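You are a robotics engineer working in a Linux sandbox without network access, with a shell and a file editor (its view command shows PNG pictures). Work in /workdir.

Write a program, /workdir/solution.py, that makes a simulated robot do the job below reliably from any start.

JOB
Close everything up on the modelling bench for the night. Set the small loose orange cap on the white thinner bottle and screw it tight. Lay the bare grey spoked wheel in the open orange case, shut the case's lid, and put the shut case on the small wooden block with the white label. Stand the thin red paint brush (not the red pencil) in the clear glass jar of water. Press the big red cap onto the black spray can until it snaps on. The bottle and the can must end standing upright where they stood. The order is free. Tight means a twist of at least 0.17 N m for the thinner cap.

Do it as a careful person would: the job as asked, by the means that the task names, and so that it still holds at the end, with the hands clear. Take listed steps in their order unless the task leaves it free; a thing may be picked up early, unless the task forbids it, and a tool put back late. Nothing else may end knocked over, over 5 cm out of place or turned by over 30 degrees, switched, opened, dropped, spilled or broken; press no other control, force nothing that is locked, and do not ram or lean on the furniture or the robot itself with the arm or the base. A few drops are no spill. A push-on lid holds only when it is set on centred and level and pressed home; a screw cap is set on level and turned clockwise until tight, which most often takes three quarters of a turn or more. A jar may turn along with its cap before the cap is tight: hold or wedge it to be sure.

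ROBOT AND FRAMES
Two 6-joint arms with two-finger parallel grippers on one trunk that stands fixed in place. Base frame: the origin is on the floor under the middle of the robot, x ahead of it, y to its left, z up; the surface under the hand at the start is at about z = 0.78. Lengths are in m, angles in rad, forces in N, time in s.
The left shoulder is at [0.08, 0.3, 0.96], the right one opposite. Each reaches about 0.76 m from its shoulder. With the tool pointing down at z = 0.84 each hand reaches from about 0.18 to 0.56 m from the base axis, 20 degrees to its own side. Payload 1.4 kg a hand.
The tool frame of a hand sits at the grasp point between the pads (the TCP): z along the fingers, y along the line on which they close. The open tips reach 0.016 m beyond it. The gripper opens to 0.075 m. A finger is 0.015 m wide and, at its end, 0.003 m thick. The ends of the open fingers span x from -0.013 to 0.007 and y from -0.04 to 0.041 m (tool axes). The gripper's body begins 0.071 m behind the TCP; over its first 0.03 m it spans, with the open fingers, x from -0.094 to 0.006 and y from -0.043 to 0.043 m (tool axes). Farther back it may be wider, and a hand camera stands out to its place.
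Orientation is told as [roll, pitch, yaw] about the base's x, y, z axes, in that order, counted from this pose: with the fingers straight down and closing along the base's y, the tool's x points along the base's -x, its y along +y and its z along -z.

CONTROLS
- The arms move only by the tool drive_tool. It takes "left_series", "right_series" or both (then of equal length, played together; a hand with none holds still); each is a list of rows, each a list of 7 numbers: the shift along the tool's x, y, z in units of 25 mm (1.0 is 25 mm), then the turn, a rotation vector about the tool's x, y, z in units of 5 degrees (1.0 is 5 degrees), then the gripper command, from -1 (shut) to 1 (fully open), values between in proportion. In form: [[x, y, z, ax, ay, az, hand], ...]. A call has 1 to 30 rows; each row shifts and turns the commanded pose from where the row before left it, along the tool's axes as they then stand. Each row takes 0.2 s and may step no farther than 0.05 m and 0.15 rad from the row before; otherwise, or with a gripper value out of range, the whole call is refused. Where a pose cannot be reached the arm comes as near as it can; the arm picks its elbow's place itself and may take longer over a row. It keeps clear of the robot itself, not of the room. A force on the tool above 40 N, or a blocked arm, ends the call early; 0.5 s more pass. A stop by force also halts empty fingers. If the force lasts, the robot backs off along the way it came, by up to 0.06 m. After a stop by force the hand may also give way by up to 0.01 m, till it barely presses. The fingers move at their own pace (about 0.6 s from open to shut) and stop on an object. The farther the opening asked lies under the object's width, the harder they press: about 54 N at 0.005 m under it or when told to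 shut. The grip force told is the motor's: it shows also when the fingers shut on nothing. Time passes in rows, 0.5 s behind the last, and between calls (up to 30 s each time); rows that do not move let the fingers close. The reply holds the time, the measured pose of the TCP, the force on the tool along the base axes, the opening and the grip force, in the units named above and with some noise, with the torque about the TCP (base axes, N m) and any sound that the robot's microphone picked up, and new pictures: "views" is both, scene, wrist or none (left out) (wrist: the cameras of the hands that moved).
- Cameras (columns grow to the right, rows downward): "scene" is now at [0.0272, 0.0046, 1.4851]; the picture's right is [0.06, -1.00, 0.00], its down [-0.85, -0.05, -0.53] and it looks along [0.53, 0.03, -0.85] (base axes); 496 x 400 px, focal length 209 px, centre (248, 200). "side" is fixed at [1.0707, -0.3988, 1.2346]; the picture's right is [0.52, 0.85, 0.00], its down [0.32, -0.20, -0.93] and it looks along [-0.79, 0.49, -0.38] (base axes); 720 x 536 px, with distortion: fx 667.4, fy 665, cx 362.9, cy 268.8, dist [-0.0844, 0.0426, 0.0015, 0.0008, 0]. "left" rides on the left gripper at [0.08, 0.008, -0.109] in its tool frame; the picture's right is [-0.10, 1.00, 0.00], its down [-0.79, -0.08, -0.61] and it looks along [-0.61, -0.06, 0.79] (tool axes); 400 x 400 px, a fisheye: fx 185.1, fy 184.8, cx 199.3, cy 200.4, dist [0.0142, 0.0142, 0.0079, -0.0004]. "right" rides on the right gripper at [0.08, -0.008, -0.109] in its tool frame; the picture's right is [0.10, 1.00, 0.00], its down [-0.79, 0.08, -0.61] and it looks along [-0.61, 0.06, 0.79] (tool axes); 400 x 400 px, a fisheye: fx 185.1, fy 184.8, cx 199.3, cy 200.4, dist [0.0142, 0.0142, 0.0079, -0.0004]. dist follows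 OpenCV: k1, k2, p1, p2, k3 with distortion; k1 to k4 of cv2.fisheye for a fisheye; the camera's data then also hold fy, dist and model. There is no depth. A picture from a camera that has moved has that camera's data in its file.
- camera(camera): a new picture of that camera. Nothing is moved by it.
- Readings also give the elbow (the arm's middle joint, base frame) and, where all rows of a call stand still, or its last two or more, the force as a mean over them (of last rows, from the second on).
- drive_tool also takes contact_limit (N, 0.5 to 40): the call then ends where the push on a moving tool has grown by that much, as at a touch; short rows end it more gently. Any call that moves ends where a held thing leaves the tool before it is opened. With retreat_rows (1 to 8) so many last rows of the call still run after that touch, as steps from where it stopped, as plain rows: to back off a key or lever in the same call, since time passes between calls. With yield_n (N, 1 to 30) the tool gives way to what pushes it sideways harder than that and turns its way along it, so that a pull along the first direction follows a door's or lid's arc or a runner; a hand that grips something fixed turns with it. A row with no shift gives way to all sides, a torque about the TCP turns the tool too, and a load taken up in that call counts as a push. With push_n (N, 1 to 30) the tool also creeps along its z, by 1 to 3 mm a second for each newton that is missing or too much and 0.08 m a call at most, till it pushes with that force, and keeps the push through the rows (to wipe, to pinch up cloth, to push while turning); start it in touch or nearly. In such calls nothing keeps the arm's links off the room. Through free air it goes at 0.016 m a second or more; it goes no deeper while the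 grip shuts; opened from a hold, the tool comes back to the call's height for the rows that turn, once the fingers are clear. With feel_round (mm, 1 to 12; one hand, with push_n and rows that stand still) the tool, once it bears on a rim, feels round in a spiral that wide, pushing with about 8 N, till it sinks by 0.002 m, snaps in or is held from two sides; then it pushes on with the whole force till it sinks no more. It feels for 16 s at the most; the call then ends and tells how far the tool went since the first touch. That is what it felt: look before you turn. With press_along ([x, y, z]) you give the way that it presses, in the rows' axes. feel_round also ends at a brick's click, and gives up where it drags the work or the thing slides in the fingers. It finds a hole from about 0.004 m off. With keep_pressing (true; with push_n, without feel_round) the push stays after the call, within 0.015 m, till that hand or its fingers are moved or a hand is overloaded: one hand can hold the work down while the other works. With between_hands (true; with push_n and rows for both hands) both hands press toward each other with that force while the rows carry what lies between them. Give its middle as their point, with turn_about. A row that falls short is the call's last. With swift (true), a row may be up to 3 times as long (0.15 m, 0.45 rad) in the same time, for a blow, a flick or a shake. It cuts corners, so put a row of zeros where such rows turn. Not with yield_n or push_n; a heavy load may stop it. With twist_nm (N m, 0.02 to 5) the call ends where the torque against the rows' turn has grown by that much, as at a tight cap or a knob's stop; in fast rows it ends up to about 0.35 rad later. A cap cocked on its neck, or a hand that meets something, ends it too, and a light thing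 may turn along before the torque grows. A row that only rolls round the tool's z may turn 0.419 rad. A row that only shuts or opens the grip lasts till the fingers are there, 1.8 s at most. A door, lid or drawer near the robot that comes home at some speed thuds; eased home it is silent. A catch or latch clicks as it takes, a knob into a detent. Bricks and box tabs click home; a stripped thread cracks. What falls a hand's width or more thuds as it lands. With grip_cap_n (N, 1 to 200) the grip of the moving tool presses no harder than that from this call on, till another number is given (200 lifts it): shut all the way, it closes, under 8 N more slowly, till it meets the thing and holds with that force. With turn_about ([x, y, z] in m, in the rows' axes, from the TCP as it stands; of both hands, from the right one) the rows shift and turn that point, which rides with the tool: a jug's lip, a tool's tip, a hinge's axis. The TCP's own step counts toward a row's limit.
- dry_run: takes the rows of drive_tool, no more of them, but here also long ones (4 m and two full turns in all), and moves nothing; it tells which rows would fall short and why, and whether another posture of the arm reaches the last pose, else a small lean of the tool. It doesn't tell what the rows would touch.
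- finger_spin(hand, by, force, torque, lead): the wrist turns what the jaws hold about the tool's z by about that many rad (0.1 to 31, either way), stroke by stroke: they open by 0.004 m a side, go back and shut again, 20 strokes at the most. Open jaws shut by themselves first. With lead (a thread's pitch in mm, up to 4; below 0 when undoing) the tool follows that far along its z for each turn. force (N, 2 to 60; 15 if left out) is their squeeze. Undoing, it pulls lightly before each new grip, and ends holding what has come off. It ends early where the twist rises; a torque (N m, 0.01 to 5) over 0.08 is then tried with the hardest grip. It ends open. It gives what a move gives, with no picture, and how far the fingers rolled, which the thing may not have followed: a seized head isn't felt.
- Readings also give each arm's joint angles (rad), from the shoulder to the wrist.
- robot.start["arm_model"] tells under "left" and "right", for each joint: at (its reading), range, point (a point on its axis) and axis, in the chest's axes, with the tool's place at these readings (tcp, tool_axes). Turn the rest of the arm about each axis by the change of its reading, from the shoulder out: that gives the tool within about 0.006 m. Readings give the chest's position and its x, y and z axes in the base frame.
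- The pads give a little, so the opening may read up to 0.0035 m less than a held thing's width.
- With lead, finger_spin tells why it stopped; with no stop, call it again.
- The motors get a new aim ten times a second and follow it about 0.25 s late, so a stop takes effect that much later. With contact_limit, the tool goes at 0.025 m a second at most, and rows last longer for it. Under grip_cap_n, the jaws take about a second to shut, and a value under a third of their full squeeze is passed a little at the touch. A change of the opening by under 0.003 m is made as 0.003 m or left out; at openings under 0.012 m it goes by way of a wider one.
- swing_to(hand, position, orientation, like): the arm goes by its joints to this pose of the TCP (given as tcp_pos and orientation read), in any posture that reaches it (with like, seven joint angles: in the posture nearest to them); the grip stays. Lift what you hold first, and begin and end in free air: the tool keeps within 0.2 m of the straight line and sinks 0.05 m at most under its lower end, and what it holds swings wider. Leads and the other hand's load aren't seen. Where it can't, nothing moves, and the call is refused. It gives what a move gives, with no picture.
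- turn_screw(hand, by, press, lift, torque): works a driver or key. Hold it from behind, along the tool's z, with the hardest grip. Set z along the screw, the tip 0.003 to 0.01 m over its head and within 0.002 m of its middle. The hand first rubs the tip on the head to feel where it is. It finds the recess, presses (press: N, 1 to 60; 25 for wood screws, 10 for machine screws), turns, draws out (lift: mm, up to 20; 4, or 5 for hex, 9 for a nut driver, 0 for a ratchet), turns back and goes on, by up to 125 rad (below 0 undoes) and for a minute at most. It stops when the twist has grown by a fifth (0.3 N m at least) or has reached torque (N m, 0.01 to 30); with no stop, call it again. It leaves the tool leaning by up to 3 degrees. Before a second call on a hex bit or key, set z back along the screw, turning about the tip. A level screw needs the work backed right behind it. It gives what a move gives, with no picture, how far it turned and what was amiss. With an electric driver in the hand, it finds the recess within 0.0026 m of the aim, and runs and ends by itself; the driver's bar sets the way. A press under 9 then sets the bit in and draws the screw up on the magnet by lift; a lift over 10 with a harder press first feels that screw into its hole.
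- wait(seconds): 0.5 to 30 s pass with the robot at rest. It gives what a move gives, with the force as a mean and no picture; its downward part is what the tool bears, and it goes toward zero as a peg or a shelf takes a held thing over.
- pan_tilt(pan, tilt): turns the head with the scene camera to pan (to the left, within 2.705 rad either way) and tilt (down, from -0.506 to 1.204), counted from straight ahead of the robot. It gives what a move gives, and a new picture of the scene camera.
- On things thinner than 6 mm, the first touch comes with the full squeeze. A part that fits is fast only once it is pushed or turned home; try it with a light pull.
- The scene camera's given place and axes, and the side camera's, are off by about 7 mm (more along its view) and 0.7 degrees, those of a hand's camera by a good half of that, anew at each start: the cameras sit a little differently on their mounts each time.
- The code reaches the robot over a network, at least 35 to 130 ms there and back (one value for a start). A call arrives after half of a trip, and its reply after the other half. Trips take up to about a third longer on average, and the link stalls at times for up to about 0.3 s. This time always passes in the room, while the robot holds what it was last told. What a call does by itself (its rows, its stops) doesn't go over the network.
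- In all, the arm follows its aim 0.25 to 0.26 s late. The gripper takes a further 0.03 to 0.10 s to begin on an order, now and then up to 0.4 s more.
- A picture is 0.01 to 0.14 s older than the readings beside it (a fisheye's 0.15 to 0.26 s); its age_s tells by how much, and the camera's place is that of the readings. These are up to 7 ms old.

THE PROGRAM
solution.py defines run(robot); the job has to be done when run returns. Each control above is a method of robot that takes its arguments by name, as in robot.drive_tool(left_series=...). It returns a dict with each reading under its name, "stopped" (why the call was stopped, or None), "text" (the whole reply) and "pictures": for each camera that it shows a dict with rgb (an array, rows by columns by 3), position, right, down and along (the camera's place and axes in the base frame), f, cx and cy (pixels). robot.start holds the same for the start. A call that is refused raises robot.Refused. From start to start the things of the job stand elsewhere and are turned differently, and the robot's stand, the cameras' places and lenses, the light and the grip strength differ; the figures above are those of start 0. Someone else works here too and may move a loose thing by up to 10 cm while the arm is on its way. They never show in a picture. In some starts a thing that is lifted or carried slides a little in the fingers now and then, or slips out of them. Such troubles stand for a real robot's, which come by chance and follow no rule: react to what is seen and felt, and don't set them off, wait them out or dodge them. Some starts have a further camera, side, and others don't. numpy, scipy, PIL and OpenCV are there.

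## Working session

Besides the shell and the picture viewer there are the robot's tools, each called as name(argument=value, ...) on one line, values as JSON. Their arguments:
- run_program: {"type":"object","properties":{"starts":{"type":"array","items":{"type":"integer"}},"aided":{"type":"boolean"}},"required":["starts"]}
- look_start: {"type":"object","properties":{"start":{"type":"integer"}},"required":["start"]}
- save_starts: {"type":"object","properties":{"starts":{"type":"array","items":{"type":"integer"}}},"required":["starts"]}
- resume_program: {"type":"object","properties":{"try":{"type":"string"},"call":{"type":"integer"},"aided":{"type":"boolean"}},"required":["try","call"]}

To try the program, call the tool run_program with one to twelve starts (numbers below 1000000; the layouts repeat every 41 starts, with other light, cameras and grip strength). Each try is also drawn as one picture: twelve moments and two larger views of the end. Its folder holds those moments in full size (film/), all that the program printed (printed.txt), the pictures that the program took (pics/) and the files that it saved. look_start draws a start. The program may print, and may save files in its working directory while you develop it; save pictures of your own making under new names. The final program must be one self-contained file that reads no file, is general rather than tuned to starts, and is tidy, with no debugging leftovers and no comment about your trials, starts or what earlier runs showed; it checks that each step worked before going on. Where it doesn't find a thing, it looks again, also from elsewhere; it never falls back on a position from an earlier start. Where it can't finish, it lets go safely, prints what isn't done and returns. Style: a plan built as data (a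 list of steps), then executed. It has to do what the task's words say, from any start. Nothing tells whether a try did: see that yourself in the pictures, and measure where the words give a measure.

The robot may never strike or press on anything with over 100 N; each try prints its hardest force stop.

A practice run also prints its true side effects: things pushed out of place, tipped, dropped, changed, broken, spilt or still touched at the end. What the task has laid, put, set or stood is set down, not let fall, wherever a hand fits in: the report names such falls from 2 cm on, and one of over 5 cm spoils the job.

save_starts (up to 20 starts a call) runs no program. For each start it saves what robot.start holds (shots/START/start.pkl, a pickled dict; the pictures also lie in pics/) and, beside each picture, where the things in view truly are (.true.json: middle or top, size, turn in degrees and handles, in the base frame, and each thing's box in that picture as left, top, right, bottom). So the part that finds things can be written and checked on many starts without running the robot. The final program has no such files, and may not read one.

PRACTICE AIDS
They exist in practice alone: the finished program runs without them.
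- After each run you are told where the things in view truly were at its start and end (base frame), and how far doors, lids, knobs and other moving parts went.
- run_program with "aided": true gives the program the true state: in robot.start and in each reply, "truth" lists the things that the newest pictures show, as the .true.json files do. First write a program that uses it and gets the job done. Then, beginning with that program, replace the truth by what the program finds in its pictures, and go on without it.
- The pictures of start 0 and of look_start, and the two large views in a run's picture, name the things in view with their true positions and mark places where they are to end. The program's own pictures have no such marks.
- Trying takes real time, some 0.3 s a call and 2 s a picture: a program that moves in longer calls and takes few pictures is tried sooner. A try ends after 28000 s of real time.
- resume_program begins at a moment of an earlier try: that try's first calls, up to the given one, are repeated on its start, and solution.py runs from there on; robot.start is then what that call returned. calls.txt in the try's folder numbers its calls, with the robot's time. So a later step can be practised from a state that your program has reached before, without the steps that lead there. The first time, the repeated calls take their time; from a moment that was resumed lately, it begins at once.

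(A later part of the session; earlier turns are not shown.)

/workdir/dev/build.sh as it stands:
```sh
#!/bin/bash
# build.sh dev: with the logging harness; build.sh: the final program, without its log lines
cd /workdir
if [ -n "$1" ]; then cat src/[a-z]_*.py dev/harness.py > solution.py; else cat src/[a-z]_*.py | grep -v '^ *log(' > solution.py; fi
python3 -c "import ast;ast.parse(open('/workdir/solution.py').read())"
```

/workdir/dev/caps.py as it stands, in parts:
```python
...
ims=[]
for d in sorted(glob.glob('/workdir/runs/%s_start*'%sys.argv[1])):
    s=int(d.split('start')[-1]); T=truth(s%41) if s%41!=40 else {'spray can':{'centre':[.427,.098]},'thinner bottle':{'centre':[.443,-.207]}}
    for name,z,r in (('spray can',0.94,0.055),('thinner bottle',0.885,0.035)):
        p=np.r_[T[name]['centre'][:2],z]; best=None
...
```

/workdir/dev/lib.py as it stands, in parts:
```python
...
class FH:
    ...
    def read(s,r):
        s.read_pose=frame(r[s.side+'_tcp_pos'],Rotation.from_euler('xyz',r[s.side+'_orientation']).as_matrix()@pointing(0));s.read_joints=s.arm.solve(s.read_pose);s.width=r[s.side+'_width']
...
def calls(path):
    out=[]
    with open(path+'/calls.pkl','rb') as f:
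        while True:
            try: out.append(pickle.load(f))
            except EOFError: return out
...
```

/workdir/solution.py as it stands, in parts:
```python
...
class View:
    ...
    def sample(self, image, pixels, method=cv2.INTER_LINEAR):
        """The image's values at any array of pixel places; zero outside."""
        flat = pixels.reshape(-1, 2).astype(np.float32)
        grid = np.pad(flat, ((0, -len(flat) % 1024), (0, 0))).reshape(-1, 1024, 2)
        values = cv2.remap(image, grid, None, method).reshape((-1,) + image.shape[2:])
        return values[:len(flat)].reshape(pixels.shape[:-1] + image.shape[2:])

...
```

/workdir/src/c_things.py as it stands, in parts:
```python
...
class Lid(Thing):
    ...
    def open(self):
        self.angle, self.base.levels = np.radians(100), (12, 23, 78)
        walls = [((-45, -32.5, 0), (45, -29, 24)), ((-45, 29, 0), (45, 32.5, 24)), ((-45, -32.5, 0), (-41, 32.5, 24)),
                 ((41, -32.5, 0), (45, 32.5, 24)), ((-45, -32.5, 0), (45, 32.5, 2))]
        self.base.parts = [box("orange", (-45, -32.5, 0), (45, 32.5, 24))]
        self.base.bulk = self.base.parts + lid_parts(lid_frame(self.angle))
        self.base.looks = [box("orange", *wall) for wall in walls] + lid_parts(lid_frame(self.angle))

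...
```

```bash
cd /workdir && cat runs/031_start83/printed.txt | cut -c1-200; grep -n -A22 "left the tool" runs/031_start83/log.txt | cut -c1-260 | head -40; python - <<'EOF'
exec(open('/workdir/dev/lib.py').read())
for run in ('026_start43','026_start58','029_start60','031_start83','033_start105'):
    C=[c for c in calls('/workdir/runs/'+run) if c[0]!='follow']; hit=False; last=None
    for name,k,r,tag in C:
        T={t['name']:t for t in r.get('truth') or []}
        if 'left the tool' in str(r.get('stopped')): hit=True; print(run,'before',last)
        if 'orange parts case' in T:
            t=T['orange parts case']; last=(np.round(t['centre'],3),t.get('tilt'),T.get('parts case lid',{}).get('now'))
            if hit and r.get('pictures'): print('   after',last); break
EOF
```

```text
Trouble in the step to put the case on the block: the left hand does not get to the case
Trouble in the step to put the case on the block: stopped in row 4 (left hand): the held thing left the tool; the commanded pose is now the measured one
Trouble in the step to press the red cap onto the can: the red cap does not snap on
Trouble in the step to press the red cap onto the can: the can is not to be seen
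crash
300:  #206 t381  l n4 p[ 318 -117  858] F[-1  2  0] w0.0 g42 STOP row 4 (left): the held thing left the tool;   
301:TROUBLE stopped in row 4 (left hand): the held thing left the tool; the commanded pose is now the measured one
302-  #207 t382  l n2 p[ 318 -117  858] F[ 1 -1  0] w0.0 g42   
303-  #208 t383  l n2 p[ 318 -117  858] F[0 0 0] w0.0 g41   
304-  #209 t384  l n3 p[ 318 -117  858] F[0 0 0] w14.8 g0   
305-  #210 t386  l n5 p[ 319 -117  909] F[ 0  0 -2] w14.8 g0   
306-  #211 t392  l n27 p[ 250  581 1018] F[2 1 0] w14.8 g0   
307-  #212 t395  l n11 p[ 336  271 1056] F[6 1 4] w14.8 g0   
308-  #213 t396  l n2 p[ 335  271 1056] F[3 0 3] w14.8 g0   pic
309-  #214 t397  l n5 p[ 286  269 1070] F[0 0 0] w14.8 g0   
310-  #215 t398  l n2 p[ 286  269 1070] F[0 0 2] w14.8 g0   pic
311-  #216 t400  l n7 p[ 489  309 1062] F[-4  1 -4] w14.8 g0   
312-   miss [ 0.4 -0.1  1.1 -1.7  0.2  0.2]
313-  #217 t401  l n2 p[ 490  309 1063] F[-5  1 -4] w14.8 g0   pic
314-  #218 t403  l n5 p[ 529  298 1090] F[-6 -1 -4] w14.8 g0   
315-  #219 t404  l n2 p[ 529  298 1090] F[-5 -1 -3] w14.8 g0   pic
316-  #220 t406  l n6 p[ 421  219 1082] F[4 0 4] w14.8 g0   
317-   miss [-0.2 -0.1 -1.   1.3 -0.3 -0. ]
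318-  #221 t407  l n2 p[ 421  219 1082] F[4 0 3] w14.8 g0   pic
319-  #222 t409  l n11 p[ 317  169 1054] F[ 4 -1  3] w14.8 g0   
320-  #223 t410  l n2 p[ 316  169 1054] F[ 3 -1  2] w14.8 g0   pic
321-  #224 t416  l n26 p[ 252  579 1022] F[-1 -2 -1] w14.8 g0   
322-  #225 t419  r n11 p[ 362 -360 1039] F[ 3 -2  2] w0.0 g39   
323-  #226 t420  r n2 p[ 362 -360 1039] F[ 2 -1  2] w0.0 g39   pic
026_start43 before (array([ 0.34, -0.04,  0.84]), 1, -0.0)
   after (array([ 0.43, -0.05,  0.8 ]), 180, -0.0)
026_start58 before (array([ 0.29, -0.08,  0.83]), 1, -0.0)
   after (array([ 0.31, -0.02,  0.8 ]), 180, -0.0)
029_start60 before (array([ 0.35, -0.05,  0.8 ]), 1, 0.0)
   after (array([ 0.35, -0.05,  0.79]), 0, -0.0)
031_start83 before (array([ 0.3 , -0.11,  0.8 ]), 1, -0.0)
   after (array([ 0.31, -0.11,  0.79]), 0, -0.0)
033_start105 before (array([ 0.35, -0.  ,  0.84]), 0, 0.0)
   after (array([0.38, 0.01, 0.8 ]), 12, -0.0)
```

```bash
cd /workdir && dev/build.sh && python dev/lint.py; cp solution.py final_v3.py; md5sum solution.py; diff final_v2.py solution.py; awk 'length>120' solution.py | wc -l; python -c "
import random
random.seed(2200)
print(random.sample(range(100000,999999),12))"
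```

```text
unused run
2021 lines
62e67427a3e66ce9139dbf13d96cc226  solution.py
716c716
<     """How much red lies across each quarter of a handle.
---
>     """How much more red lies across each quarter of a handle than on either side of it.
718c718,719
<     points = apply(T, np.array([[(x, y, 2.5) for y in range(-15, 16)] for x in range(-72, 52, 4)]) / 1000)
---
>     points, strips = (apply(T, np.array([[(x, y, 2.5) for y in ys] for x in range(-72, 52, 4)]) / 1000)
>                       for ys in (range(-15, 16), (-22, 0, 22)))
724,726c725,729
<         beside = np.median(np.c_[red[:, :6], red[:, -6:]], axis=1, keepdims=True)
<         girth = (red[:, 6:-6] - beside).sum(1) * ray[2] / np.hypot(*ray[1:])
<         weight = (view.sees(pixels).all(1) & ~hidden(view.eye, points[:, 15], others)) / (ray @ ray) ** 2
---
>         sides = np.array([red[:, :6], red[:, -6:]])
>         beside = np.maximum(np.median(sides, (0, 2)), np.median(sides, 2).max(0) - 0.03)
>         girth = np.maximum(red[:, 6:-6] - beside[:, None], -0.04).sum(1) * ray[2] / np.hypot(*ray[1:])
>         covered = hidden(view.eye, strips.reshape(-1, 3), others).reshape(-1, 3).any(1)
>         weight = (view.sees(pixels).all(1) & ~covered) / (ray @ ray) ** 2
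1887,1888c1890,1892
<     middles = [(grasp((0, 0, 0.004), tilt, 0.013, yaw), tilt / 40) for tilt in (0, 14, 28) for yaw in (0, np.pi)]
<     make_room(rig, carry, CRAMPED / 2, brush, middles, 0.004, lambda yaw: 2 * (1 + np.cos(yaw)))
---
>     anywhere = [(grasp((x, 0, 0.004), tilt, 0.013, yaw), tilt / 40 + 25 * abs(x))
>                 for x in (0, -0.06, 0.04) for tilt in (0, 14, 28) for yaw in (0, np.pi)]
>     make_room(rig, carry, CRAMPED / 2, brush, anywhere, 0.004, lambda yaw: 2 * (1 + np.cos(yaw)))
0
[454638, 230055, 906729, 496070, 661411, 625688, 598724, 929804, 348129, 340268, 186715, 446356]
```

run_program(starts=[454638,230055,906729,496070,661411,625688,598724,929804,348129,340268,186715,446356], aided=false)

```text
start 454638: the program ran to its end; ended at 447 s after 225 calls; force stops 0; side effects: none; picture: runs/039_start454638/film.png
truly, at the start (base frame, m): thinner bottle middle [0.433, -0.108, 0.838], turned 1.0 degrees; grey spoked wheel middle [0.285, -0.205, 0.787], turned 52.0 degrees; parts case top [0.294, -0.034, 0.782], turned -110.0 degrees; parts case lid middle [0.333, -0.048, 0.839], turned to 100.0 degrees (shut 0.0, open 115.0); orange parts case middle [0.294, -0.034, 0.792], turned -110.0 degrees; wooden display base middle [0.507, 0.026, 0.789], turned 94.0 degrees; red paint brush middle [0.334, 0.311, 0.783], turned 172.0 degrees; rinsing jar middle [0.645, 0.19, 0.822], turned -93.0 degrees; spray can middle [0.448, 0.175, 0.869], turned -32.0 degrees; lid middle [0.5, 0.31, 0.806], turned -90.0 degrees; thinner cap middle [0.46, -0.17, 0.787], turned -90.0 degrees; timer dial middle [0.575, -0.285, 0.828], turned to 0.0 degrees (shut 0.0, open 355.0); kitchen timer middle [0.575, -0.285, 0.797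], turned -90.0 degrees; steel parts dish middle [0.595, -0.405, 0.801], turned -90.0 degrees; black computer mouse middle [0.63, -0.169, 0.801], turned -87.0 degrees; instruction sheet middle [0.36, -0.57, 0.78], its own corners [[0.267, -0.725, 0.78], [0.474, -0.71, 0.78], [0.453, -0.415, 0.78], [0.246, -0.43, 0.781]], 100% lying open
truly, at the end (base frame, m): thinner bottle middle [0.433, -0.105, 0.838], turned 1.0 degrees; grey spoked wheel middle [0.514, 0.023, 0.806], turned 70.0 degrees; parts case top [0.514, 0.025, 0.799], turned -177.0 degrees; parts case lid middle [0.513, 0.026, 0.823], turned to 0.0 degrees (shut 0.0, open 115.0); orange parts case middle [0.513, 0.025, 0.809], turned -177.0 degrees; wooden display base middle [0.507, 0.026, 0.789], turned 94.0 degrees; red paint brush middle [0.665, 0.185, 0.856], turned 160.0 degrees; rinsing jar middle [0.645, 0.19, 0.822], turned -93.0 degrees; spray can middle [0.448, 0.175, 0.869], turned -31.0 degrees; instruction sheet middle [0.36, -0.57, 0.78], its own corners [[0.267, -0.725, 0.78], [0.474, -0.71, 0.78], [0.453, -0.415, 0.78], [0.246, -0.43, 0.781]], 100% lying open; tweezer leg middle [0.537, -0.609, 0.784], turned to -0.0 degrees (shut 0.0, open 6.0); steel tweezers middle [0.543, -0.617, 0.784], turned -90.0 degrees; wooden stirrer middle [0.557, 0.655, 0.781], turned -88.0 degrees; yellow paint brush middle [0.592, 0.641, 0.782], turned -96.0 degrees; pencil middle [0.6, -0.525, 0.784], turned -2.0 degrees
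truly, parts that move: parts case lid turns from 0 (shut) to 115 (open) degrees: 100 at the start, -0 to 100 on the way, 0 at the end; timer dial turns from 0 (shut) to 355 (open) degrees: 0 at the start, 0 to 0 on the way, 0 at the end; right mouse button turns from 0 (shut) to 2 (open) degrees: -0 at the start, -0 to -0 on the way, -0 at the end; tweezer leg turns from 0 (shut) to 6 (open) degrees: -0 at the start, -0 to -0 on the way, -0 at the end; left mouse button turns from 0 (shut) to 2 (open) degrees: -0 at the start, -0 to -0 on the way, -0 at the end; scroll wheel turns from 0 (shut) to 360 (open) degrees: 0 at the start, 0 to 0 on the way, 0 at the end; lamp head turns from -25 (shut) to 45 (open) degrees: 0 at the start, 0 to 0 on the way, 0 at the end

start 230055: the program ran to its end; ended at 548 s after 273 calls; force stops 0; side effects: none; picture: runs/039_start230055/film.png
truly, at the start (base frame, m): thinner bottle middle [0.426, -0.108, 0.838], turned 92.0 degrees; grey spoked wheel middle [0.312, -0.105, 0.787], turned 10.0 degrees; parts case top [0.341, -0.002, 0.782], turned 135.0 degrees; parts case lid middle [0.312, -0.031, 0.839], turned to 100.0 degrees (shut 0.0, open 115.0); orange parts case middle [0.341, -0.002, 0.792], turned 135.0 degrees; wooden display base middle [0.498, 0.006, 0.789], turned -112.0 degrees; red paint brush middle [0.387, 0.262, 0.783], turned -97.0 degrees; rinsing jar middle [0.614, 0.204, 0.822], turned -82.0 degrees; spray can middle [0.482, 0.21, 0.869], turned -72.0 degrees; lid middle [0.5, 0.31, 0.806], turned -90.0 degrees; thinner cap middle [0.46, -0.17, 0.787], turned -90.0 degrees; timer dial middle [0.575, -0.285, 0.828], turned to 0.0 degrees (shut 0.0, open 355.0); kitchen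 timer middle [0.575, -0.285, 0.797], turned -90.0 degrees; steel parts dish middle [0.595, -0.405, 0.801], turned -90.0 degrees; black computer mouse middle [0.63, -0.169, 0.801], turned -87.0 degrees; instruction sheet middle [0.36, -0.57, 0.78], its own corners [[0.267, -0.725, 0.78], [0.474, -0.71, 0.78], [0.453, -0.415, 0.78], [0.246, -0.43, 0.781]], 100% lying open
truly, at the end (base frame, m): thinner bottle middle [0.424, -0.11, 0.838], turned 92.0 degrees; grey spoked wheel middle [0.51, -0.002, 0.805], turned 57.0 degrees; parts case top [0.507, 0.0, 0.798], turned 158.0 degrees; parts case lid middle [0.508, 0.001, 0.822], turned to -0.0 degrees (shut 0.0, open 115.0); orange parts case middle [0.507, 0.0, 0.808], turned 158.0 degrees; wooden display base middle [0.498, 0.006, 0.789], turned -112.0 degrees; red paint brush middle [0.623, 0.186, 0.856], turned 118.0 degrees; rinsing jar middle [0.614, 0.204, 0.822], turned -82.0 degrees; spray can middle [0.481, 0.21, 0.869], turned -71.0 degrees; instruction sheet middle [0.36, -0.57, 0.78], its own corners [[0.267, -0.725, 0.78], [0.474, -0.71, 0.78], [0.453, -0.415, 0.78], [0.246, -0.43, 0.781]], 100% lying open; tweezer leg middle [0.537, -0.609, 0.784], turned to -0.0 degrees (shut 0.0, open 6.0); steel tweezers middle [0.543, -0.617, 0.784], turned -90.0 degrees; wooden stirrer middle [0.557, 0.655, 0.781], turned -88.0 degrees; pencil middle [0.6, -0.525, 0.784], turned -2.0 degrees; yellow paint brush middle [0.592, 0.641, 0.782], turned -96.0 degrees; steel parts dish middle [0.595, -0.405, 0.801], turned -90.0 degrees
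truly, parts that move: parts case lid turns from 0 (shut) to 115 (open) degrees: 100 at the start, -0 to 100 on the way, -0 at the end; timer dial turns from 0 (shut) to 355 (open) degrees: 0 at the start, 0 to 0 on the way, 0 at the end; right mouse button turns from 0 (shut) to 2 (open) degrees: -0 at the start, -0 to -0 on the way, -0 at the end; tweezer leg turns from 0 (shut) to 6 (open) degrees: -0 at the start, -0 to -0 on the way, -0 at the end; left mouse button turns from 0 (shut) to 2 (open) degrees: -0 at the start, -0 to -0 on the way, -0 at the end; lamp head turns from -25 (shut) to 45 (open) degrees: 0 at the start, 0 to 0 on the way, 0 at the end; scroll wheel turns from 0 (shut) to 360 (open) degrees: 0 at the start, 0 to 0 on the way, 0 at the end
Trouble in the step to lay the wheel in the case: the wheel is not where it was

start 906729: the program ran to its end; ended at 470 s after 238 calls; force stops 0; side effects: none; picture: runs/039_start906729/film.png
truly, at the start (base frame, m): thinner bottle middle [0.35, -0.146, 0.838], turned -156.0 degrees; grey spoked wheel middle [0.37, -0.293, 0.787], turned 112.0 degrees; parts case top [0.374, -0.035, 0.782], turned 75.0 degrees; parts case lid middle [0.334, -0.024, 0.839], turned to 100.0 degrees (shut 0.0, open 115.0); orange parts case middle [0.374, -0.035, 0.792], turned 75.0 degrees; wooden display base middle [0.492, 0.001, 0.789], turned -172.0 degrees; red paint brush middle [0.264, 0.216, 0.783], turned -83.0 degrees; rinsing jar middle [0.635, 0.152, 0.822], turned 139.0 degrees; spray can middle [0.41, 0.19, 0.869], turned 116.0 degrees; lid middle [0.5, 0.26, 0.806], turned -90.0 degrees; thinner cap middle [0.46, -0.22, 0.787], turned -90.0 degrees; timer dial middle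 [0.575, -0.335, 0.828], turned to 0.0 degrees (shut 0.0, open 355.0); kitchen timer middle [0.575, -0.335, 0.797], turned -90.0 degrees; black computer mouse middle [0.63, -0.219, 0.801], turned -87.0 degrees; steel parts dish middle [0.595, -0.455, 0.801], turned -90.0 degrees; right mouse button middle [0.656, -0.235, 0.81], turned to -0.0 degrees (shut 0.0, open 2.0)
truly, at the end (base frame, m): thinner bottle middle [0.348, -0.15, 0.838], turned -158.0 degrees; grey spoked wheel middle [0.494, 0.004, 0.805], turned -91.0 degrees; parts case top [0.494, 0.002, 0.798], turned -173.0 degrees; parts case lid middle [0.494, 0.004, 0.822], turned to -0.0 degrees (shut 0.0, open 115.0); orange parts case middle [0.494, 0.002, 0.808], turned -173.0 degrees; wooden display base middle [0.492, 0.001, 0.789], turned -173.0 degrees; red paint brush middle [0.655, 0.15, 0.856], turned 171.0 degrees; rinsing jar middle [0.635, 0.152, 0.822], turned 139.0 degrees; spray can middle [0.409, 0.19, 0.869], turned 116.0 degrees; instruction sheet middle [0.36, -0.62, 0.78], its own corners [[0.267, -0.775, 0.78], [0.474, -0.76, 0.78], [0.453, -0.465, 0.78], [0.246, -0.48, 0.781]], 100% lying open; tweezer leg middle [0.537, -0.659, 0.784], turned to -0.0 degrees (shut 0.0, open 6.0); steel tweezers middle [0.543, -0.667, 0.784], turned -90.0 degrees; wooden stirrer middle [0.557, 0.605, 0.781], turned -88.0 degrees; yellow paint brush middle [0.592, 0.591, 0.782], turned -96.0 degrees; pencil middle [0.6, -0.575, 0.784], turned -2.0 degrees; lid middle [0.409, 0.19, 0.953], turned 0.0 degrees
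truly, parts that move: parts case lid turns from 0 (shut) to 115 (open) degrees: 100 at the start, -0 to 100 on the way, -0 at the end; timer dial turns from 0 (shut) to 355 (open) degrees: 0 at the start, 0 to 0 on the way, 0 at the end; right mouse button turns from 0 (shut) to 2 (open) degrees: -0 at the start, -0 to -0 on the way, -0 at the end; left mouse button turns from 0 (shut) to 2 (open) degrees: -0 at the start, -0 to -0 on the way, -0 at the end; tweezer leg turns from 0 (shut) to 6 (open) degrees: -0 at the start, -0 to -0 on the way, -0 at the end; scroll wheel turns from 0 (shut) to 360 (open) degrees: 0 at the start, 0 to 0 on the way, 0 at the end; lamp head turns from -25 (shut) to 45 (open) degrees: 0 at the start, 0 to 0 on the way, 0 at the end

start 496070: the program ran to its end; ended at 496 s after 261 calls; force stops 0; side effects: none; picture: runs/039_start496070/film.png
truly, at the start (base frame, m): thinner bottle middle [0.484, -0.182, 0.838], turned 63.0 degrees; grey spoked wheel middle [0.382, -0.335, 0.787], turned -165.0 degrees; parts case top [0.321, -0.084, 0.782], turned -175.0 degrees; parts case lid middle [0.324, -0.125, 0.839], turned to 100.0 degrees (shut 0.0, open 115.0); orange parts case middle [0.321, -0.084, 0.792], turned -175.0 degrees; wooden display base middle [0.525, -0.04, 0.789], turned 0.0 degrees; red paint brush middle [0.351, 0.192, 0.783], turned -83.0 degrees; rinsing jar middle [0.651, 0.115, 0.822], turned 99.0 degrees; spray can middle [0.417, 0.045, 0.869], turned 180.0 degrees; thinner cap middle [0.46, -0.27, 0.787], turned -90.0 degrees; lid middle [0.5, 0.21, 0.806], turned -90.0 degrees; timer dial middle [0.575, -0.385, 0.828], turned to 0.0 degrees (shut 0.0, open 355.0); kitchen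 timer middle [0.575, -0.385, 0.797], turned -90.0 degrees; black computer mouse middle [0.63, -0.269, 0.801], turned -87.0 degrees; right mouse button middle [0.656, -0.285, 0.81], turned to -0.0 degrees (shut 0.0, open 2.0); left mouse button middle [0.653, -0.25, 0.81], turned to -0.0 degrees (shut 0.0, open 2.0)
truly, at the end (base frame, m): thinner bottle middle [0.489, -0.185, 0.838], turned 61.0 degrees; grey spoked wheel middle [0.527, -0.04, 0.805], turned -67.0 degrees; parts case top [0.527, -0.039, 0.798], turned 179.0 degrees; parts case lid middle [0.527, -0.038, 0.822], turned to -0.0 degrees (shut 0.0, open 115.0); orange parts case middle [0.527, -0.039, 0.808], turned 179.0 degrees; wooden display base middle [0.525, -0.04, 0.789], turned 0.0 degrees; red paint brush middle [0.67, 0.106, 0.856], turned 159.0 degrees; rinsing jar middle [0.651, 0.115, 0.822], turned 99.0 degrees; spray can middle [0.417, 0.046, 0.869], turned 180.0 degrees; instruction sheet middle [0.36, -0.67, 0.78], its own corners [[0.267, -0.825, 0.78], [0.474, -0.81, 0.78], [0.453, -0.515, 0.78], [0.246, -0.53, 0.781]], 100% lying open; wooden stirrer middle [0.557, 0.555, 0.781], turned -88.0 degrees; tweezer leg middle [0.537, -0.709, 0.784], turned to -0.0 degrees (shut 0.0, open 6.0); steel tweezers middle [0.543, -0.717, 0.784], turned -90.0 degrees; yellow paint brush middle [0.592, 0.541, 0.782], turned -96.0 degrees; steel parts dish middle [0.595, -0.505, 0.801], turned -90.0 degrees; timer dial middle [0.575, -0.385, 0.828], turned to 0.0 degrees (shut 0.0, open 355.0)
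truly, parts that move: parts case lid turns from 0 (shut) to 115 (open) degrees: 100 at the start, -0 to 100 on the way, -0 at the end; timer dial turns from 0 (shut) to 355 (open) degrees: 0 at the start, 0 to 0 on the way, 0 at the end; right mouse button turns from 0 (shut) to 2 (open) degrees: -0 at the start, -0 to -0 on the way, -0 at the end; left mouse button turns from 0 (shut) to 2 (open) degrees: -0 at the start, -0 to -0 on the way, -0 at the end; tweezer leg turns from 0 (shut) to 6 (open) degrees: -0 at the start, -0 to -0 on the way, -0 at the end; scroll wheel turns from 0 (shut) to 360 (open) degrees: 0 at the start, 0 to 0 on the way, 0 at the end; lamp head turns from -25 (shut) to 45 (open) degrees: 0 at the start, 0 to 0 on the way, 0 at the end

start 661411: the program ran to its end; ended at 449 s after 239 calls; force stops 0; side effects: none; picture: runs/039_start661411/film.png
truly, at the start (base frame, m): thinner bottle middle [0.443, -0.207, 0.838], turned -19.0 degrees; grey spoked wheel middle [0.288, -0.078, 0.787], turned -34.0 degrees; parts case top [0.38, -0.05, 0.782], turned -90.0 degrees; parts case lid middle [0.421, -0.05, 0.839], turned to 100.0 degrees (shut 0.0, open 115.0); orange parts case middle [0.38, -0.05, 0.792], turned -90.0 degrees; wooden display base middle [0.502, -0.035, 0.789], turned -156.0 degrees; red paint brush middle [0.348, 0.249, 0.783], turned 87.0 degrees; rinsing jar middle [0.683, 0.106, 0.822], turned 54.0 degrees; spray can middle [0.427, 0.098, 0.869], turned 6.0 degrees; thinner cap middle [0.46, -0.27, 0.787], turned -90.0 degrees; lid middle [0.5, 0.21, 0.806], turned -90.0 degrees; timer dial middle [0.575, -0.385, 0.828], turned to 0.0 degrees (shut 0.0, open 355.0); kitchen timer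 middle [0.575, -0.385, 0.797], turned -90.0 degrees; black computer mouse middle [0.63, -0.269, 0.801], turned -87.0 degrees; left mouse button middle [0.653, -0.25, 0.81], turned to -0.0 degrees (shut 0.0, open 2.0); steel parts dish middle [0.595, -0.505, 0.801], turned -90.0 degrees
truly, at the end (base frame, m): thinner bottle middle [0.438, -0.211, 0.838], turned -19.0 degrees; grey spoked wheel middle [0.502, -0.036, 0.805], turned -40.0 degrees; parts case top [0.502, -0.036, 0.798], turned -157.0 degrees; parts case lid middle [0.502, -0.035, 0.822], turned to -0.0 degrees (shut 0.0, open 115.0); orange parts case middle [0.502, -0.036, 0.808], turned -157.0 degrees; wooden display base middle [0.502, -0.035, 0.789], turned -156.0 degrees; red paint brush middle [0.699, 0.093, 0.856], turned 148.0 degrees; rinsing jar middle [0.683, 0.106, 0.822], turned 54.0 degrees; spray can middle [0.427, 0.099, 0.869], turned 7.0 degrees; instruction sheet middle [0.36, -0.67, 0.78], its own corners [[0.267, -0.825, 0.78], [0.474, -0.81, 0.78], [0.453, -0.515, 0.78], [0.246, -0.53, 0.781]], 100% lying open; wooden stirrer middle [0.557, 0.555, 0.781], turned -88.0 degrees; tweezer leg middle [0.537, -0.709, 0.784], turned to -0.0 degrees (shut 0.0, open 6.0); steel parts dish middle [0.595, -0.505, 0.801], turned -90.0 degrees; timer dial middle [0.575, -0.385, 0.828], turned to 0.0 degrees (shut 0.0, open 355.0); yellow paint brush middle [0.592, 0.541, 0.782], turned -96.0 degrees; pencil middle [0.6, -0.625, 0.784], turned -2.0 degrees
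truly, parts that move: parts case lid turns from 0 (shut) to 115 (open) degrees: 100 at the start, -0 to 100 on the way, -0 at the end; timer dial turns from 0 (shut) to 355 (open) degrees: 0 at the start, 0 to 0 on the way, 0 at the end; left mouse button turns from 0 (shut) to 2 (open) degrees: -0 at the start, -0 to -0 on the way, -0 at the end; right mouse button turns from 0 (shut) to 2 (open) degrees: -0 at the start, -0 to -0 on the way, -0 at the end; tweezer leg turns from 0 (shut) to 6 (open) degrees: -0 at the start, -0 to -0 on the way, -0 at the end; nipper handle turns from 0 (shut) to 18 (open) degrees: -0 at the start, -0 to -0 on the way, -0 at the end; lamp head turns from -25 (shut) to 45 (open) degrees: 0 at the start, 0 to 0 on the way, 0 at the end; scroll wheel turns from 0 (shut) to 360 (open) degrees: 0 at the start, 0 to 0 on the way, 0 at the end

start 625688: the program ran to its end; ended at 469 s after 261 calls; force stops 0; side effects: none; picture: runs/039_start625688/film.png
truly, at the start (base frame, m): thinner bottle middle [0.495, -0.188, 0.838], turned -156.0 degrees; grey spoked wheel middle [0.326, -0.303, 0.787], turned -14.0 degrees; parts case top [0.393, -0.063, 0.782], turned -65.0 degrees; parts case lid middle [0.43, -0.046, 0.839], turned to 100.0 degrees (shut 0.0, open 115.0); orange parts case middle [0.393, -0.063, 0.792], turned -65.0 degrees; wooden display base middle [0.563, -0.074, 0.79], turned 106.0 degrees; red paint brush middle [0.427, 0.295, 0.783], turned 104.0 degrees; rinsing jar middle [0.598, 0.101, 0.819], turned 62.0 degrees; spray can middle [0.419, 0.054, 0.869], turned -161.0 degrees; thinner cap middle [0.51, -0.27, 0.787], turned -90.0 degrees; lid middle [0.55, 0.21, 0.806], turned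 -90.0 degrees; timer dial middle [0.625, -0.385, 0.828], turned to 0.0 degrees (shut 0.0, open 355.0); kitchen timer middle [0.625, -0.385, 0.797], turned -90.0 degrees; black computer mouse middle [0.68, -0.269, 0.801], turned -87.0 degrees; left mouse button middle [0.703, -0.25, 0.81], turned to -0.0 degrees (shut 0.0, open 2.0); steel parts dish middle [0.645, -0.505, 0.801], turned -90.0 degrees
truly, at the end (base frame, m): thinner bottle middle [0.499, -0.192, 0.838], turned -157.0 degrees; grey spoked wheel middle [0.565, -0.076, 0.808], turned -115.0 degrees; parts case top [0.566, -0.075, 0.801], turned -164.0 degrees; parts case lid middle [0.564, -0.074, 0.824], turned to 0.1 degrees (shut 0.0, open 115.0); orange parts case middle [0.565, -0.076, 0.811], turned -164.0 degrees; wooden display base middle [0.563, -0.074, 0.79], turned 106.0 degrees; red paint brush middle [0.617, 0.094, 0.853], turned 161.0 degrees; rinsing jar middle [0.598, 0.101, 0.819], turned 62.0 degrees; spray can middle [0.419, 0.054, 0.869], turned -160.0 degrees; instruction sheet middle [0.41, -0.67, 0.78], its own corners [[0.317, -0.825, 0.78], [0.524, -0.81, 0.78], [0.503, -0.515, 0.78], [0.296, -0.53, 0.781]], 100% lying open; tweezer leg middle [0.587, -0.709, 0.784], turned to -0.0 degrees (shut 0.0, open 6.0); wooden stirrer middle [0.607, 0.555, 0.781], turned -88.0 degrees
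truly, parts that move: parts case lid turns from 0 (shut) to 115 (open) degrees: 100 at the start, -0 to 100 on the way, 0.1 at the end; timer dial turns from 0 (shut) to 355 (open) degrees: 0 at the start, 0 to 0 on the way, 0 at the end; left mouse button turns from 0 (shut) to 2 (open) degrees: -0 at the start, -0 to -0 on the way, -0 at the end; right mouse button turns from 0 (shut) to 2 (open) degrees: -0 at the start, -0 to -0 on the way, -0 at the end; tweezer leg turns from 0 (shut) to 6 (open) degrees: -0 at the start, -0 to -0 on the way, -0 at the end; nipper handle turns from 0 (shut) to 18 (open) degrees: -0 at the start, -0 to -0 on the way, -0 at the end; lamp head turns from -25 (shut) to 45 (open) degrees: 0 at the start, 0 to 0 on the way, 0 at the end

start 598724: the program ran to its end; ended at 498 s after 270 calls; force stops 0; side effects: none; picture: runs/039_start598724/film.png
truly, at the start (base frame, m): thinner bottle middle [0.428, -0.154, 0.838], turned 20.0 degrees; grey spoked wheel middle [0.315, -0.261, 0.787], turned -151.0 degrees; parts case top [0.306, -0.106, 0.782], turned -145.0 degrees; parts case lid middle [0.33, -0.14, 0.839], turned to 100.0 degrees (shut 0.0, open 115.0); orange parts case middle [0.306, -0.106, 0.792], turned -145.0 degrees; wooden display base middle [0.408, 0.062, 0.789], turned -13.0 degrees; red paint brush middle [0.288, 0.19, 0.783], turned 107.0 degrees; rinsing jar middle [0.542, 0.153, 0.819], turned 3.0 degrees; spray can middle [0.391, 0.251, 0.869], turned -120.0 degrees; lid middle [0.498, 0.259, 0.806], turned -90.0 degrees; thinner cap middle [0.46, -0.22, 0.787], turned -90.0 degrees; timer dial middle [0.575, -0.335, 0.828], turned to 0.0 degrees (shut 0.0, open 355.0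); kitchen timer middle [0.575, -0.335, 0.797], turned -90.0 degrees; narrow sprue middle [0.698, 0.257, 0.787], turned -90.0 degrees; black computer mouse middle [0.63, -0.219, 0.801], turned -87.0 degrees; steel parts dish middle [0.595, -0.455, 0.801], turned -90.0 degrees
truly, at the end (base frame, m): thinner bottle middle [0.431, -0.162, 0.838], turned 16.0 degrees; grey spoked wheel middle [0.407, 0.063, 0.805], turned -65.0 degrees; parts case top [0.408, 0.062, 0.798], turned 166.0 degrees; parts case lid middle [0.408, 0.063, 0.822], turned to -0.0 degrees (shut 0.0, open 115.0); orange parts case middle [0.408, 0.062, 0.808], turned 166.0 degrees; wooden display base middle [0.408, 0.062, 0.789], turned -13.0 degrees; red paint brush middle [0.563, 0.155, 0.853], turned -180.0 degrees; rinsing jar middle [0.542, 0.153, 0.819], turned 4.0 degrees; spray can middle [0.391, 0.251, 0.869], turned -120.0 degrees; instruction sheet middle [0.36, -0.62, 0.78], its own corners [[0.267, -0.775, 0.78], [0.474, -0.76, 0.78], [0.453, -0.465, 0.78], [0.246, -0.48, 0.781]], 100% lying open; lid middle [0.391, 0.251, 0.953], turned -154.0 degrees; wooden stirrer middle [0.557, 0.605, 0.781], turned -88.0 degrees; tweezer leg middle [0.537, -0.659, 0.784], turned to -0.0 degrees (shut 0.0, open 6.0); steel tweezers middle [0.543, -0.667, 0.784], turned -90.0 degrees; yellow paint brush middle [0.592, 0.591, 0.782], turned -96.0 degrees; pencil middle [0.6, -0.575, 0.784], turned -2.0 degrees
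truly, parts that move: parts case lid turns from 0 (shut) to 115 (open) degrees: 100 at the start, -0 to 100 on the way, -0 at the end; timer dial turns from 0 (shut) to 355 (open) degrees: 0 at the start, 0 to 0 on the way, 0 at the end; lamp head turns from -25 (shut) to 45 (open) degrees: 0 at the start, 0 to 0 on the way, 0 at the end; left mouse button turns from 0 (shut) to 2 (open) degrees: -0 at the start, -0 to -0 on the way, -0 at the end; right mouse button turns from 0 (shut) to 2 (open) degrees: -0 at the start, -0 to -0 on the way, -0 at the end; tweezer leg turns from 0 (shut) to 6 (open) degrees: -0 at the start, -0 to -0 on the way, -0 at the end; nipper handle turns from 0 (shut) to 18 (open) degrees: -0 at the start, -0 to -0 on the way, -0 at the end

start 929804: the program ran to its end; ended at 582 s after 289 calls; force stops 0; side effects: none; picture: runs/039_start929804/film.png
truly, at the start (base frame, m): thinner bottle middle [0.408, -0.1, 0.838], turned 137.0 degrees; grey spoked wheel middle [0.282, -0.145, 0.787], turned -119.0 degrees; parts case top [0.376, 0.034, 0.782], turned 88.0 degrees; parts case lid middle [0.335, 0.036, 0.839], turned to 100.0 degrees (shut 0.0, open 115.0); orange parts case middle [0.376, 0.034, 0.792], turned 88.0 degrees; wooden display base middle [0.525, -0.04, 0.789], turned 0.0 degrees; red paint brush middle [0.313, 0.273, 0.783], turned -164.0 degrees; rinsing jar middle [0.63, 0.039, 0.822], turned 19.0 degrees; spray can middle [0.461, 0.081, 0.869], turned -91.0 degrees; thinner cap middle [0.46, -0.27, 0.787], turned -90.0 degrees; lid middle [0.5, 0.21, 0.806], turned -90.0 degrees; timer dial middle [0.575, -0.385, 0.828], turned to 0.0 degrees (shut 0.0, open 355.0); kitchen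 timer middle [0.575, -0.385, 0.797], turned -90.0 degrees; black computer mouse middle [0.63, -0.269, 0.801], turned -87.0 degrees; left mouse button middle [0.653, -0.25, 0.81], turned to -0.0 degrees (shut 0.0, open 2.0); steel parts dish middle [0.595, -0.505, 0.801], turned -90.0 degrees
truly, at the end (base frame, m): thinner bottle middle [0.409, -0.103, 0.838], turned 136.0 degrees; grey spoked wheel middle [0.511, -0.041, 0.805], turned -146.0 degrees; parts case top [0.526, -0.039, 0.798], turned 0.0 degrees; parts case lid middle [0.526, -0.04, 0.822], turned to -0.0 degrees (shut 0.0, open 115.0); orange parts case middle [0.526, -0.039, 0.808], turned 0.0 degrees; wooden display base middle [0.525, -0.04, 0.789], turned 0.0 degrees; red paint brush middle [0.639, 0.021, 0.856], turned 119.0 degrees; rinsing jar middle [0.63, 0.039, 0.822], turned 19.0 degrees; spray can middle [0.461, 0.082, 0.869], turned -91.0 degrees; instruction sheet middle [0.36, -0.67, 0.78], its own corners [[0.267, -0.825, 0.78], [0.474, -0.81, 0.78], [0.453, -0.515, 0.78], [0.246, -0.53, 0.781]], 100% lying open; wooden stirrer middle [0.557, 0.555, 0.781], turned -88.0 degrees; yellow paint brush middle [0.592, 0.541, 0.782], turned -96.0 degrees; steel parts dish middle [0.595, -0.505, 0.801], turned -90.0 degrees; pencil middle [0.6, -0.625, 0.784], turned -2.0 degrees; timer dial middle [0.575, -0.385, 0.828], turned to 0.0 degrees (shut 0.0, open 355.0); kitchen timer middle [0.575, -0.385, 0.797], turned -90.0 degrees
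truly, parts that move: parts case lid turns from 0 (shut) to 115 (open) degrees: 100 at the start, -0 to 104.7 on the way, -0 at the end; timer dial turns from 0 (shut) to 355 (open) degrees: 0 at the start, 0 to 0 on the way, 0 at the end; left mouse button turns from 0 (shut) to 2 (open) degrees: -0 at the start, -0 to -0 on the way, -0 at the end; right mouse button turns from 0 (shut) to 2 (open) degrees: -0 at the start, -0 to -0 on the way, -0 at the end; tweezer leg turns from 0 (shut) to 6 (open) degrees: -0 at the start, -0 to -0 on the way, -0 at the end; lamp head turns from -25 (shut) to 45 (open) degrees: 0 at the start, 0 to 0 on the way, 0 at the end; scroll wheel turns from 0 (shut) to 360 (open) degrees: 0 at the start, 0 to 0 on the way, 0 at the end
Trouble in the step to lay the wheel in the case: no free way for the left arm

start 348129: the program ran to its end; ended at 471 s after 252 calls; force stops 0; side effects: none; picture: runs/039_start348129/film.png
truly, at the start (base frame, m): thinner bottle middle [0.486, -0.174, 0.838], turned 105.0 degrees; grey spoked wheel middle [0.356, -0.326, 0.787], turned -76.0 degrees; parts case top [0.374, 0.021, 0.782], turned 106.0 degrees; parts case lid middle [0.334, 0.009, 0.839], turned to 100.0 degrees (shut 0.0, open 115.0); orange parts case middle [0.374, 0.021, 0.792], turned 106.0 degrees; wooden display base middle [0.573, 0.022, 0.79], turned -104.0 degrees; red paint brush middle [0.327, 0.213, 0.783], turned 123.0 degrees; rinsing jar middle [0.66, 0.15, 0.822], turned -90.0 degrees; spray can middle [0.44, 0.149, 0.869], turned 3.0 degrees; thinner cap middle [0.51, -0.27, 0.787], turned -90.0 degrees; lid middle [0.55, 0.21, 0.806], turned -90.0 degrees; timer dial middle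 [0.625, -0.385, 0.828], turned to 0.0 degrees (shut 0.0, open 355.0); kitchen timer middle [0.625, -0.385, 0.797], turned -90.0 degrees; black computer mouse middle [0.68, -0.269, 0.801], turned -87.0 degrees; right mouse button middle [0.706, -0.285, 0.81], turned to -0.0 degrees (shut 0.0, open 2.0); left mouse button middle [0.703, -0.25, 0.81], turned to -0.0 degrees (shut 0.0, open 2.0)
truly, at the end (base frame, m): thinner bottle middle [0.485, -0.175, 0.838], turned 105.0 degrees; grey spoked wheel middle [0.574, 0.02, 0.808], turned -173.0 degrees; parts case top [0.573, 0.022, 0.801], turned -4.0 degrees; parts case lid middle [0.573, 0.02, 0.824], turned to -0.0 degrees (shut 0.0, open 115.0); orange parts case middle [0.573, 0.022, 0.811], turned -4.0 degrees; wooden display base middle [0.573, 0.022, 0.79], turned -104.0 degrees; red paint brush middle [0.671, 0.132, 0.857], turned 127.0 degrees; rinsing jar middle [0.66, 0.15, 0.822], turned -90.0 degrees; spray can middle [0.44, 0.149, 0.869], turned 3.0 degrees; instruction sheet middle [0.41, -0.67, 0.78], its own corners [[0.317, -0.825, 0.78], [0.524, -0.81, 0.78], [0.503, -0.515, 0.78], [0.296, -0.53, 0.781]], 100% lying open; wooden stirrer middle [0.607, 0.555, 0.781], turned -88.0 degrees; tweezer leg middle [0.587, -0.709, 0.784], turned to -0.0 degrees (shut 0.0, open 6.0)
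truly, parts that move: parts case lid turns from 0 (shut) to 115 (open) degrees: 100 at the start, -0 to 100 on the way, -0 at the end; timer dial turns from 0 (shut) to 355 (open) degrees: 0 at the start, 0 to 0 on the way, 0 at the end; right mouse button turns from 0 (shut) to 2 (open) degrees: -0 at the start, -0 to -0 on the way, -0 at the end; left mouse button turns from 0 (shut) to 2 (open) degrees: -0 at the start, -0 to -0 on the way, -0 at the end; tweezer leg turns from 0 (shut) to 6 (open) degrees: -0 at the start, -0 to -0 on the way, -0 at the end; scroll wheel turns from 0 (shut) to 360 (open) degrees: 0 at the start, 0 to 0 on the way, 0 at the end; lamp head turns from -25 (shut) to 45 (open) degrees: 0 at the start, 0 to 0 on the way, 0 at the end

start 340268: the program ran to its end; ended at 526 s after 272 calls; force stops 0; side effects: none; picture: runs/039_start340268/film.png
truly, at the start (base frame, m): thinner bottle middle [0.381, -0.037, 0.838], turned -145.0 degrees; grey spoked wheel middle [0.309, -0.213, 0.787], turned -18.0 degrees; parts case top [0.3, 0.059, 0.782], turned 70.0 degrees; parts case lid middle [0.261, 0.073, 0.839], turned to 100.0 degrees (shut 0.0, open 115.0); orange parts case middle [0.3, 0.059, 0.792], turned 70.0 degrees; wooden display base middle [0.518, 0.029, 0.79], turned -32.0 degrees; red paint brush middle [0.343, 0.238, 0.783], turned -137.0 degrees; rinsing jar middle [0.61, 0.2, 0.822], turned -90.0 degrees; spray can middle [0.475, 0.17, 0.869], turned -90.0 degrees; lid middle [0.5, 0.26, 0.806], turned -90.0 degrees; thinner cap middle [0.46, -0.22, 0.787], turned -90.0 degrees; timer dial middle [0.575, -0.335, 0.828], turned to 0.0 degrees (shut 0.0, open 355.0); kitchen timer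 middle [0.575, -0.335, 0.797], turned -90.0 degrees; black computer mouse middle [0.63, -0.219, 0.801], turned -87.0 degrees; steel parts dish middle [0.595, -0.455, 0.801], turned -90.0 degrees; right mouse button middle [0.656, -0.235, 0.81], turned to -0.0 degrees (shut 0.0, open 2.0)
truly, at the end (base frame, m): thinner bottle middle [0.384, -0.037, 0.838], turned -145.0 degrees; grey spoked wheel middle [0.524, 0.03, 0.807], turned 23.0 degrees; parts case top [0.522, 0.031, 0.8], turned 150.0 degrees; parts case lid middle [0.523, 0.033, 0.823], turned to -0.0 degrees (shut 0.0, open 115.0); orange parts case middle [0.522, 0.031, 0.81], turned 150.0 degrees; wooden display base middle [0.518, 0.029, 0.79], turned -32.0 degrees; red paint brush middle [0.628, 0.19, 0.856], turned 149.0 degrees; rinsing jar middle [0.61, 0.2, 0.822], turned -90.0 degrees; spray can middle [0.474, 0.17, 0.869], turned -90.0 degrees; instruction sheet middle [0.36, -0.62, 0.78], its own corners [[0.267, -0.775, 0.78], [0.474, -0.76, 0.78], [0.453, -0.465, 0.78], [0.246, -0.48, 0.781]], 100% lying open; tweezer leg middle [0.537, -0.659, 0.784], turned to -0.0 degrees (shut 0.0, open 6.0); wooden stirrer middle [0.557, 0.605, 0.781], turned -88.0 degrees; pencil middle [0.6, -0.575, 0.784], turned -2.0 degrees; steel parts dish middle [0.595, -0.455, 0.801], turned -90.0 degrees; yellow paint brush middle [0.592, 0.591, 0.782], turned -96.0 degrees; timer dial middle [0.575, -0.335, 0.828], turned to 0.0 degrees (shut 0.0, open 355.0)
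truly, parts that move: parts case lid turns from 0 (shut) to 115 (open) degrees: 100 at the start, -0 to 100 on the way, -0 at the end; timer dial turns from 0 (shut) to 355 (open) degrees: 0 at the start, 0 to 0 on the way, 0 at the end; right mouse button turns from 0 (shut) to 2 (open) degrees: -0 at the start, -0 to -0 on the way, -0 at the end; left mouse button turns from 0 (shut) to 2 (open) degrees: -0 at the start, -0 to -0 on the way, -0 at the end; tweezer leg turns from 0 (shut) to 6 (open) degrees: -0 at the start, -0 to -0 on the way, -0 at the end; scroll wheel turns from 0 (shut) to 360 (open) degrees: 0 at the start, 0 to 0 on the way, 0 at the end; lamp head turns from -25 (shut) to 45 (open) degrees: 0 at the start, 0 to 0 on the way, 0 at the end
Trouble in the step to lay the wheel in the case: the wheel is not where it was

start 186715: the simulator could not run this start; take another

start 446356: the program ran to its end; ended at 473 s after 255 calls; force stops 0; side effects: none; picture: runs/039_start446356/film.png
truly, at the start (base frame, m): thinner bottle middle [0.433, -0.108, 0.838], turned 1.0 degrees; grey spoked wheel middle [0.285, -0.205, 0.787], turned 52.0 degrees; parts case top [0.294, -0.034, 0.782], turned -110.0 degrees; parts case lid middle [0.333, -0.048, 0.839], turned to 100.0 degrees (shut 0.0, open 115.0); orange parts case middle [0.294, -0.034, 0.792], turned -110.0 degrees; wooden display base middle [0.507, 0.026, 0.789], turned 94.0 degrees; red paint brush middle [0.334, 0.311, 0.783], turned 172.0 degrees; rinsing jar middle [0.645, 0.19, 0.822], turned -93.0 degrees; spray can middle [0.448, 0.175, 0.869], turned -32.0 degrees; lid middle [0.5, 0.31, 0.806], turned -90.0 degrees; thinner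 cap middle [0.46, -0.17, 0.787], turned -90.0 degrees; timer dial middle [0.575, -0.285, 0.828], turned to 0.0 degrees (shut 0.0, open 355.0); kitchen timer middle [0.575, -0.285, 0.797], turned -90.0 degrees; steel parts dish middle [0.595, -0.405, 0.801], turned -90.0 degrees; black computer mouse middle [0.63, -0.169, 0.801], turned -87.0 degrees; right mouse button middle [0.656, -0.185, 0.81], turned to -0.0 degrees (shut 0.0, open 2.0)
truly, at the end (base frame, m): thinner bottle middle [0.437, -0.112, 0.838], turned 1.0 degrees; grey spoked wheel middle [0.511, 0.023, 0.806], turned 141.0 degrees; parts case top [0.511, 0.022, 0.799], turned -176.0 degrees; parts case lid middle [0.511, 0.024, 0.822], turned to -0.0 degrees (shut 0.0, open 115.0); orange parts case middle [0.511, 0.022, 0.809], turned -176.0 degrees; wooden display base middle [0.507, 0.026, 0.789], turned 94.0 degrees; red paint brush middle [0.665, 0.185, 0.856], turned 163.0 degrees; rinsing jar middle [0.645, 0.19, 0.822], turned -93.0 degrees; spray can middle [0.448, 0.176, 0.869], turned -31.0 degrees; instruction sheet middle [0.36, -0.57, 0.78], its own corners [[0.267, -0.725, 0.78], [0.474, -0.71, 0.78], [0.453, -0.415, 0.78], [0.246, -0.43, 0.781]], 100% lying open; tweezer leg middle [0.537, -0.609, 0.784], turned to -0.0 degrees (shut 0.0, open 6.0); steel tweezers middle [0.543, -0.617, 0.784], turned -90.0 degrees; wooden stirrer middle [0.557, 0.655, 0.781], turned -88.0 degrees; yellow paint brush middle [0.592, 0.641, 0.782], turned -96.0 degrees; pencil middle [0.6, -0.525, 0.784], turned -2.0 degrees
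truly, parts that move: parts case lid turns from 0 (shut) to 115 (open) degrees: 100 at the start, -0 to 100.1 on the way, -0 at the end; timer dial turns from 0 (shut) to 355 (open) degrees: 0 at the start, 0 to 0 on the way, 0 at the end; right mouse button turns from 0 (shut) to 2 (open) degrees: -0 at the start, -0 to -0 on the way, -0 at the end; tweezer leg turns from 0 (shut) to 6 (open) degrees: -0 at the start, -0 to -0 on the way, -0 at the end; left mouse button turns from 0 (shut) to 2 (open) degrees: -0 at the start, -0 to -0 on the way, -0 at the end; scroll wheel turns from 0 (shut) to 360 (open) degrees: 0 at the start, 0 to 0 on the way, 0 at the end; lamp head turns from -25 (shut) to 45 (open) degrees: 0 at the start, 0 to 0 on the way, 0 at the end
```

```bash
cd /workdir && ls -d runs/039_* && sed -i "s/for d in sorted(glob.glob('\/workdir\/runs\/%s_start\*'%sys.argv\[1\])):/for d in sorted(d for d in glob.glob('\/workdir\/runs\/%s_start*'%sys.argv[1]) if os.path.exists(d+'\/film.png')):/" dev/caps.py && sed -i "s/(('spray can',0.94,0.055),('thinner bottle',0.885,0.035))/(('spray can',0.94,0.06),('thinner bottle',0.885,0.045))/" dev/caps.py && python dev/caps.py 039
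```

```text
runs/039_start230055
runs/039_start340268
runs/039_start348129
runs/039_start446356
runs/039_start454638
runs/039_start496070
runs/039_start598724
runs/039_start625688
runs/039_start661411
runs/039_start906729
runs/039_start929804
```

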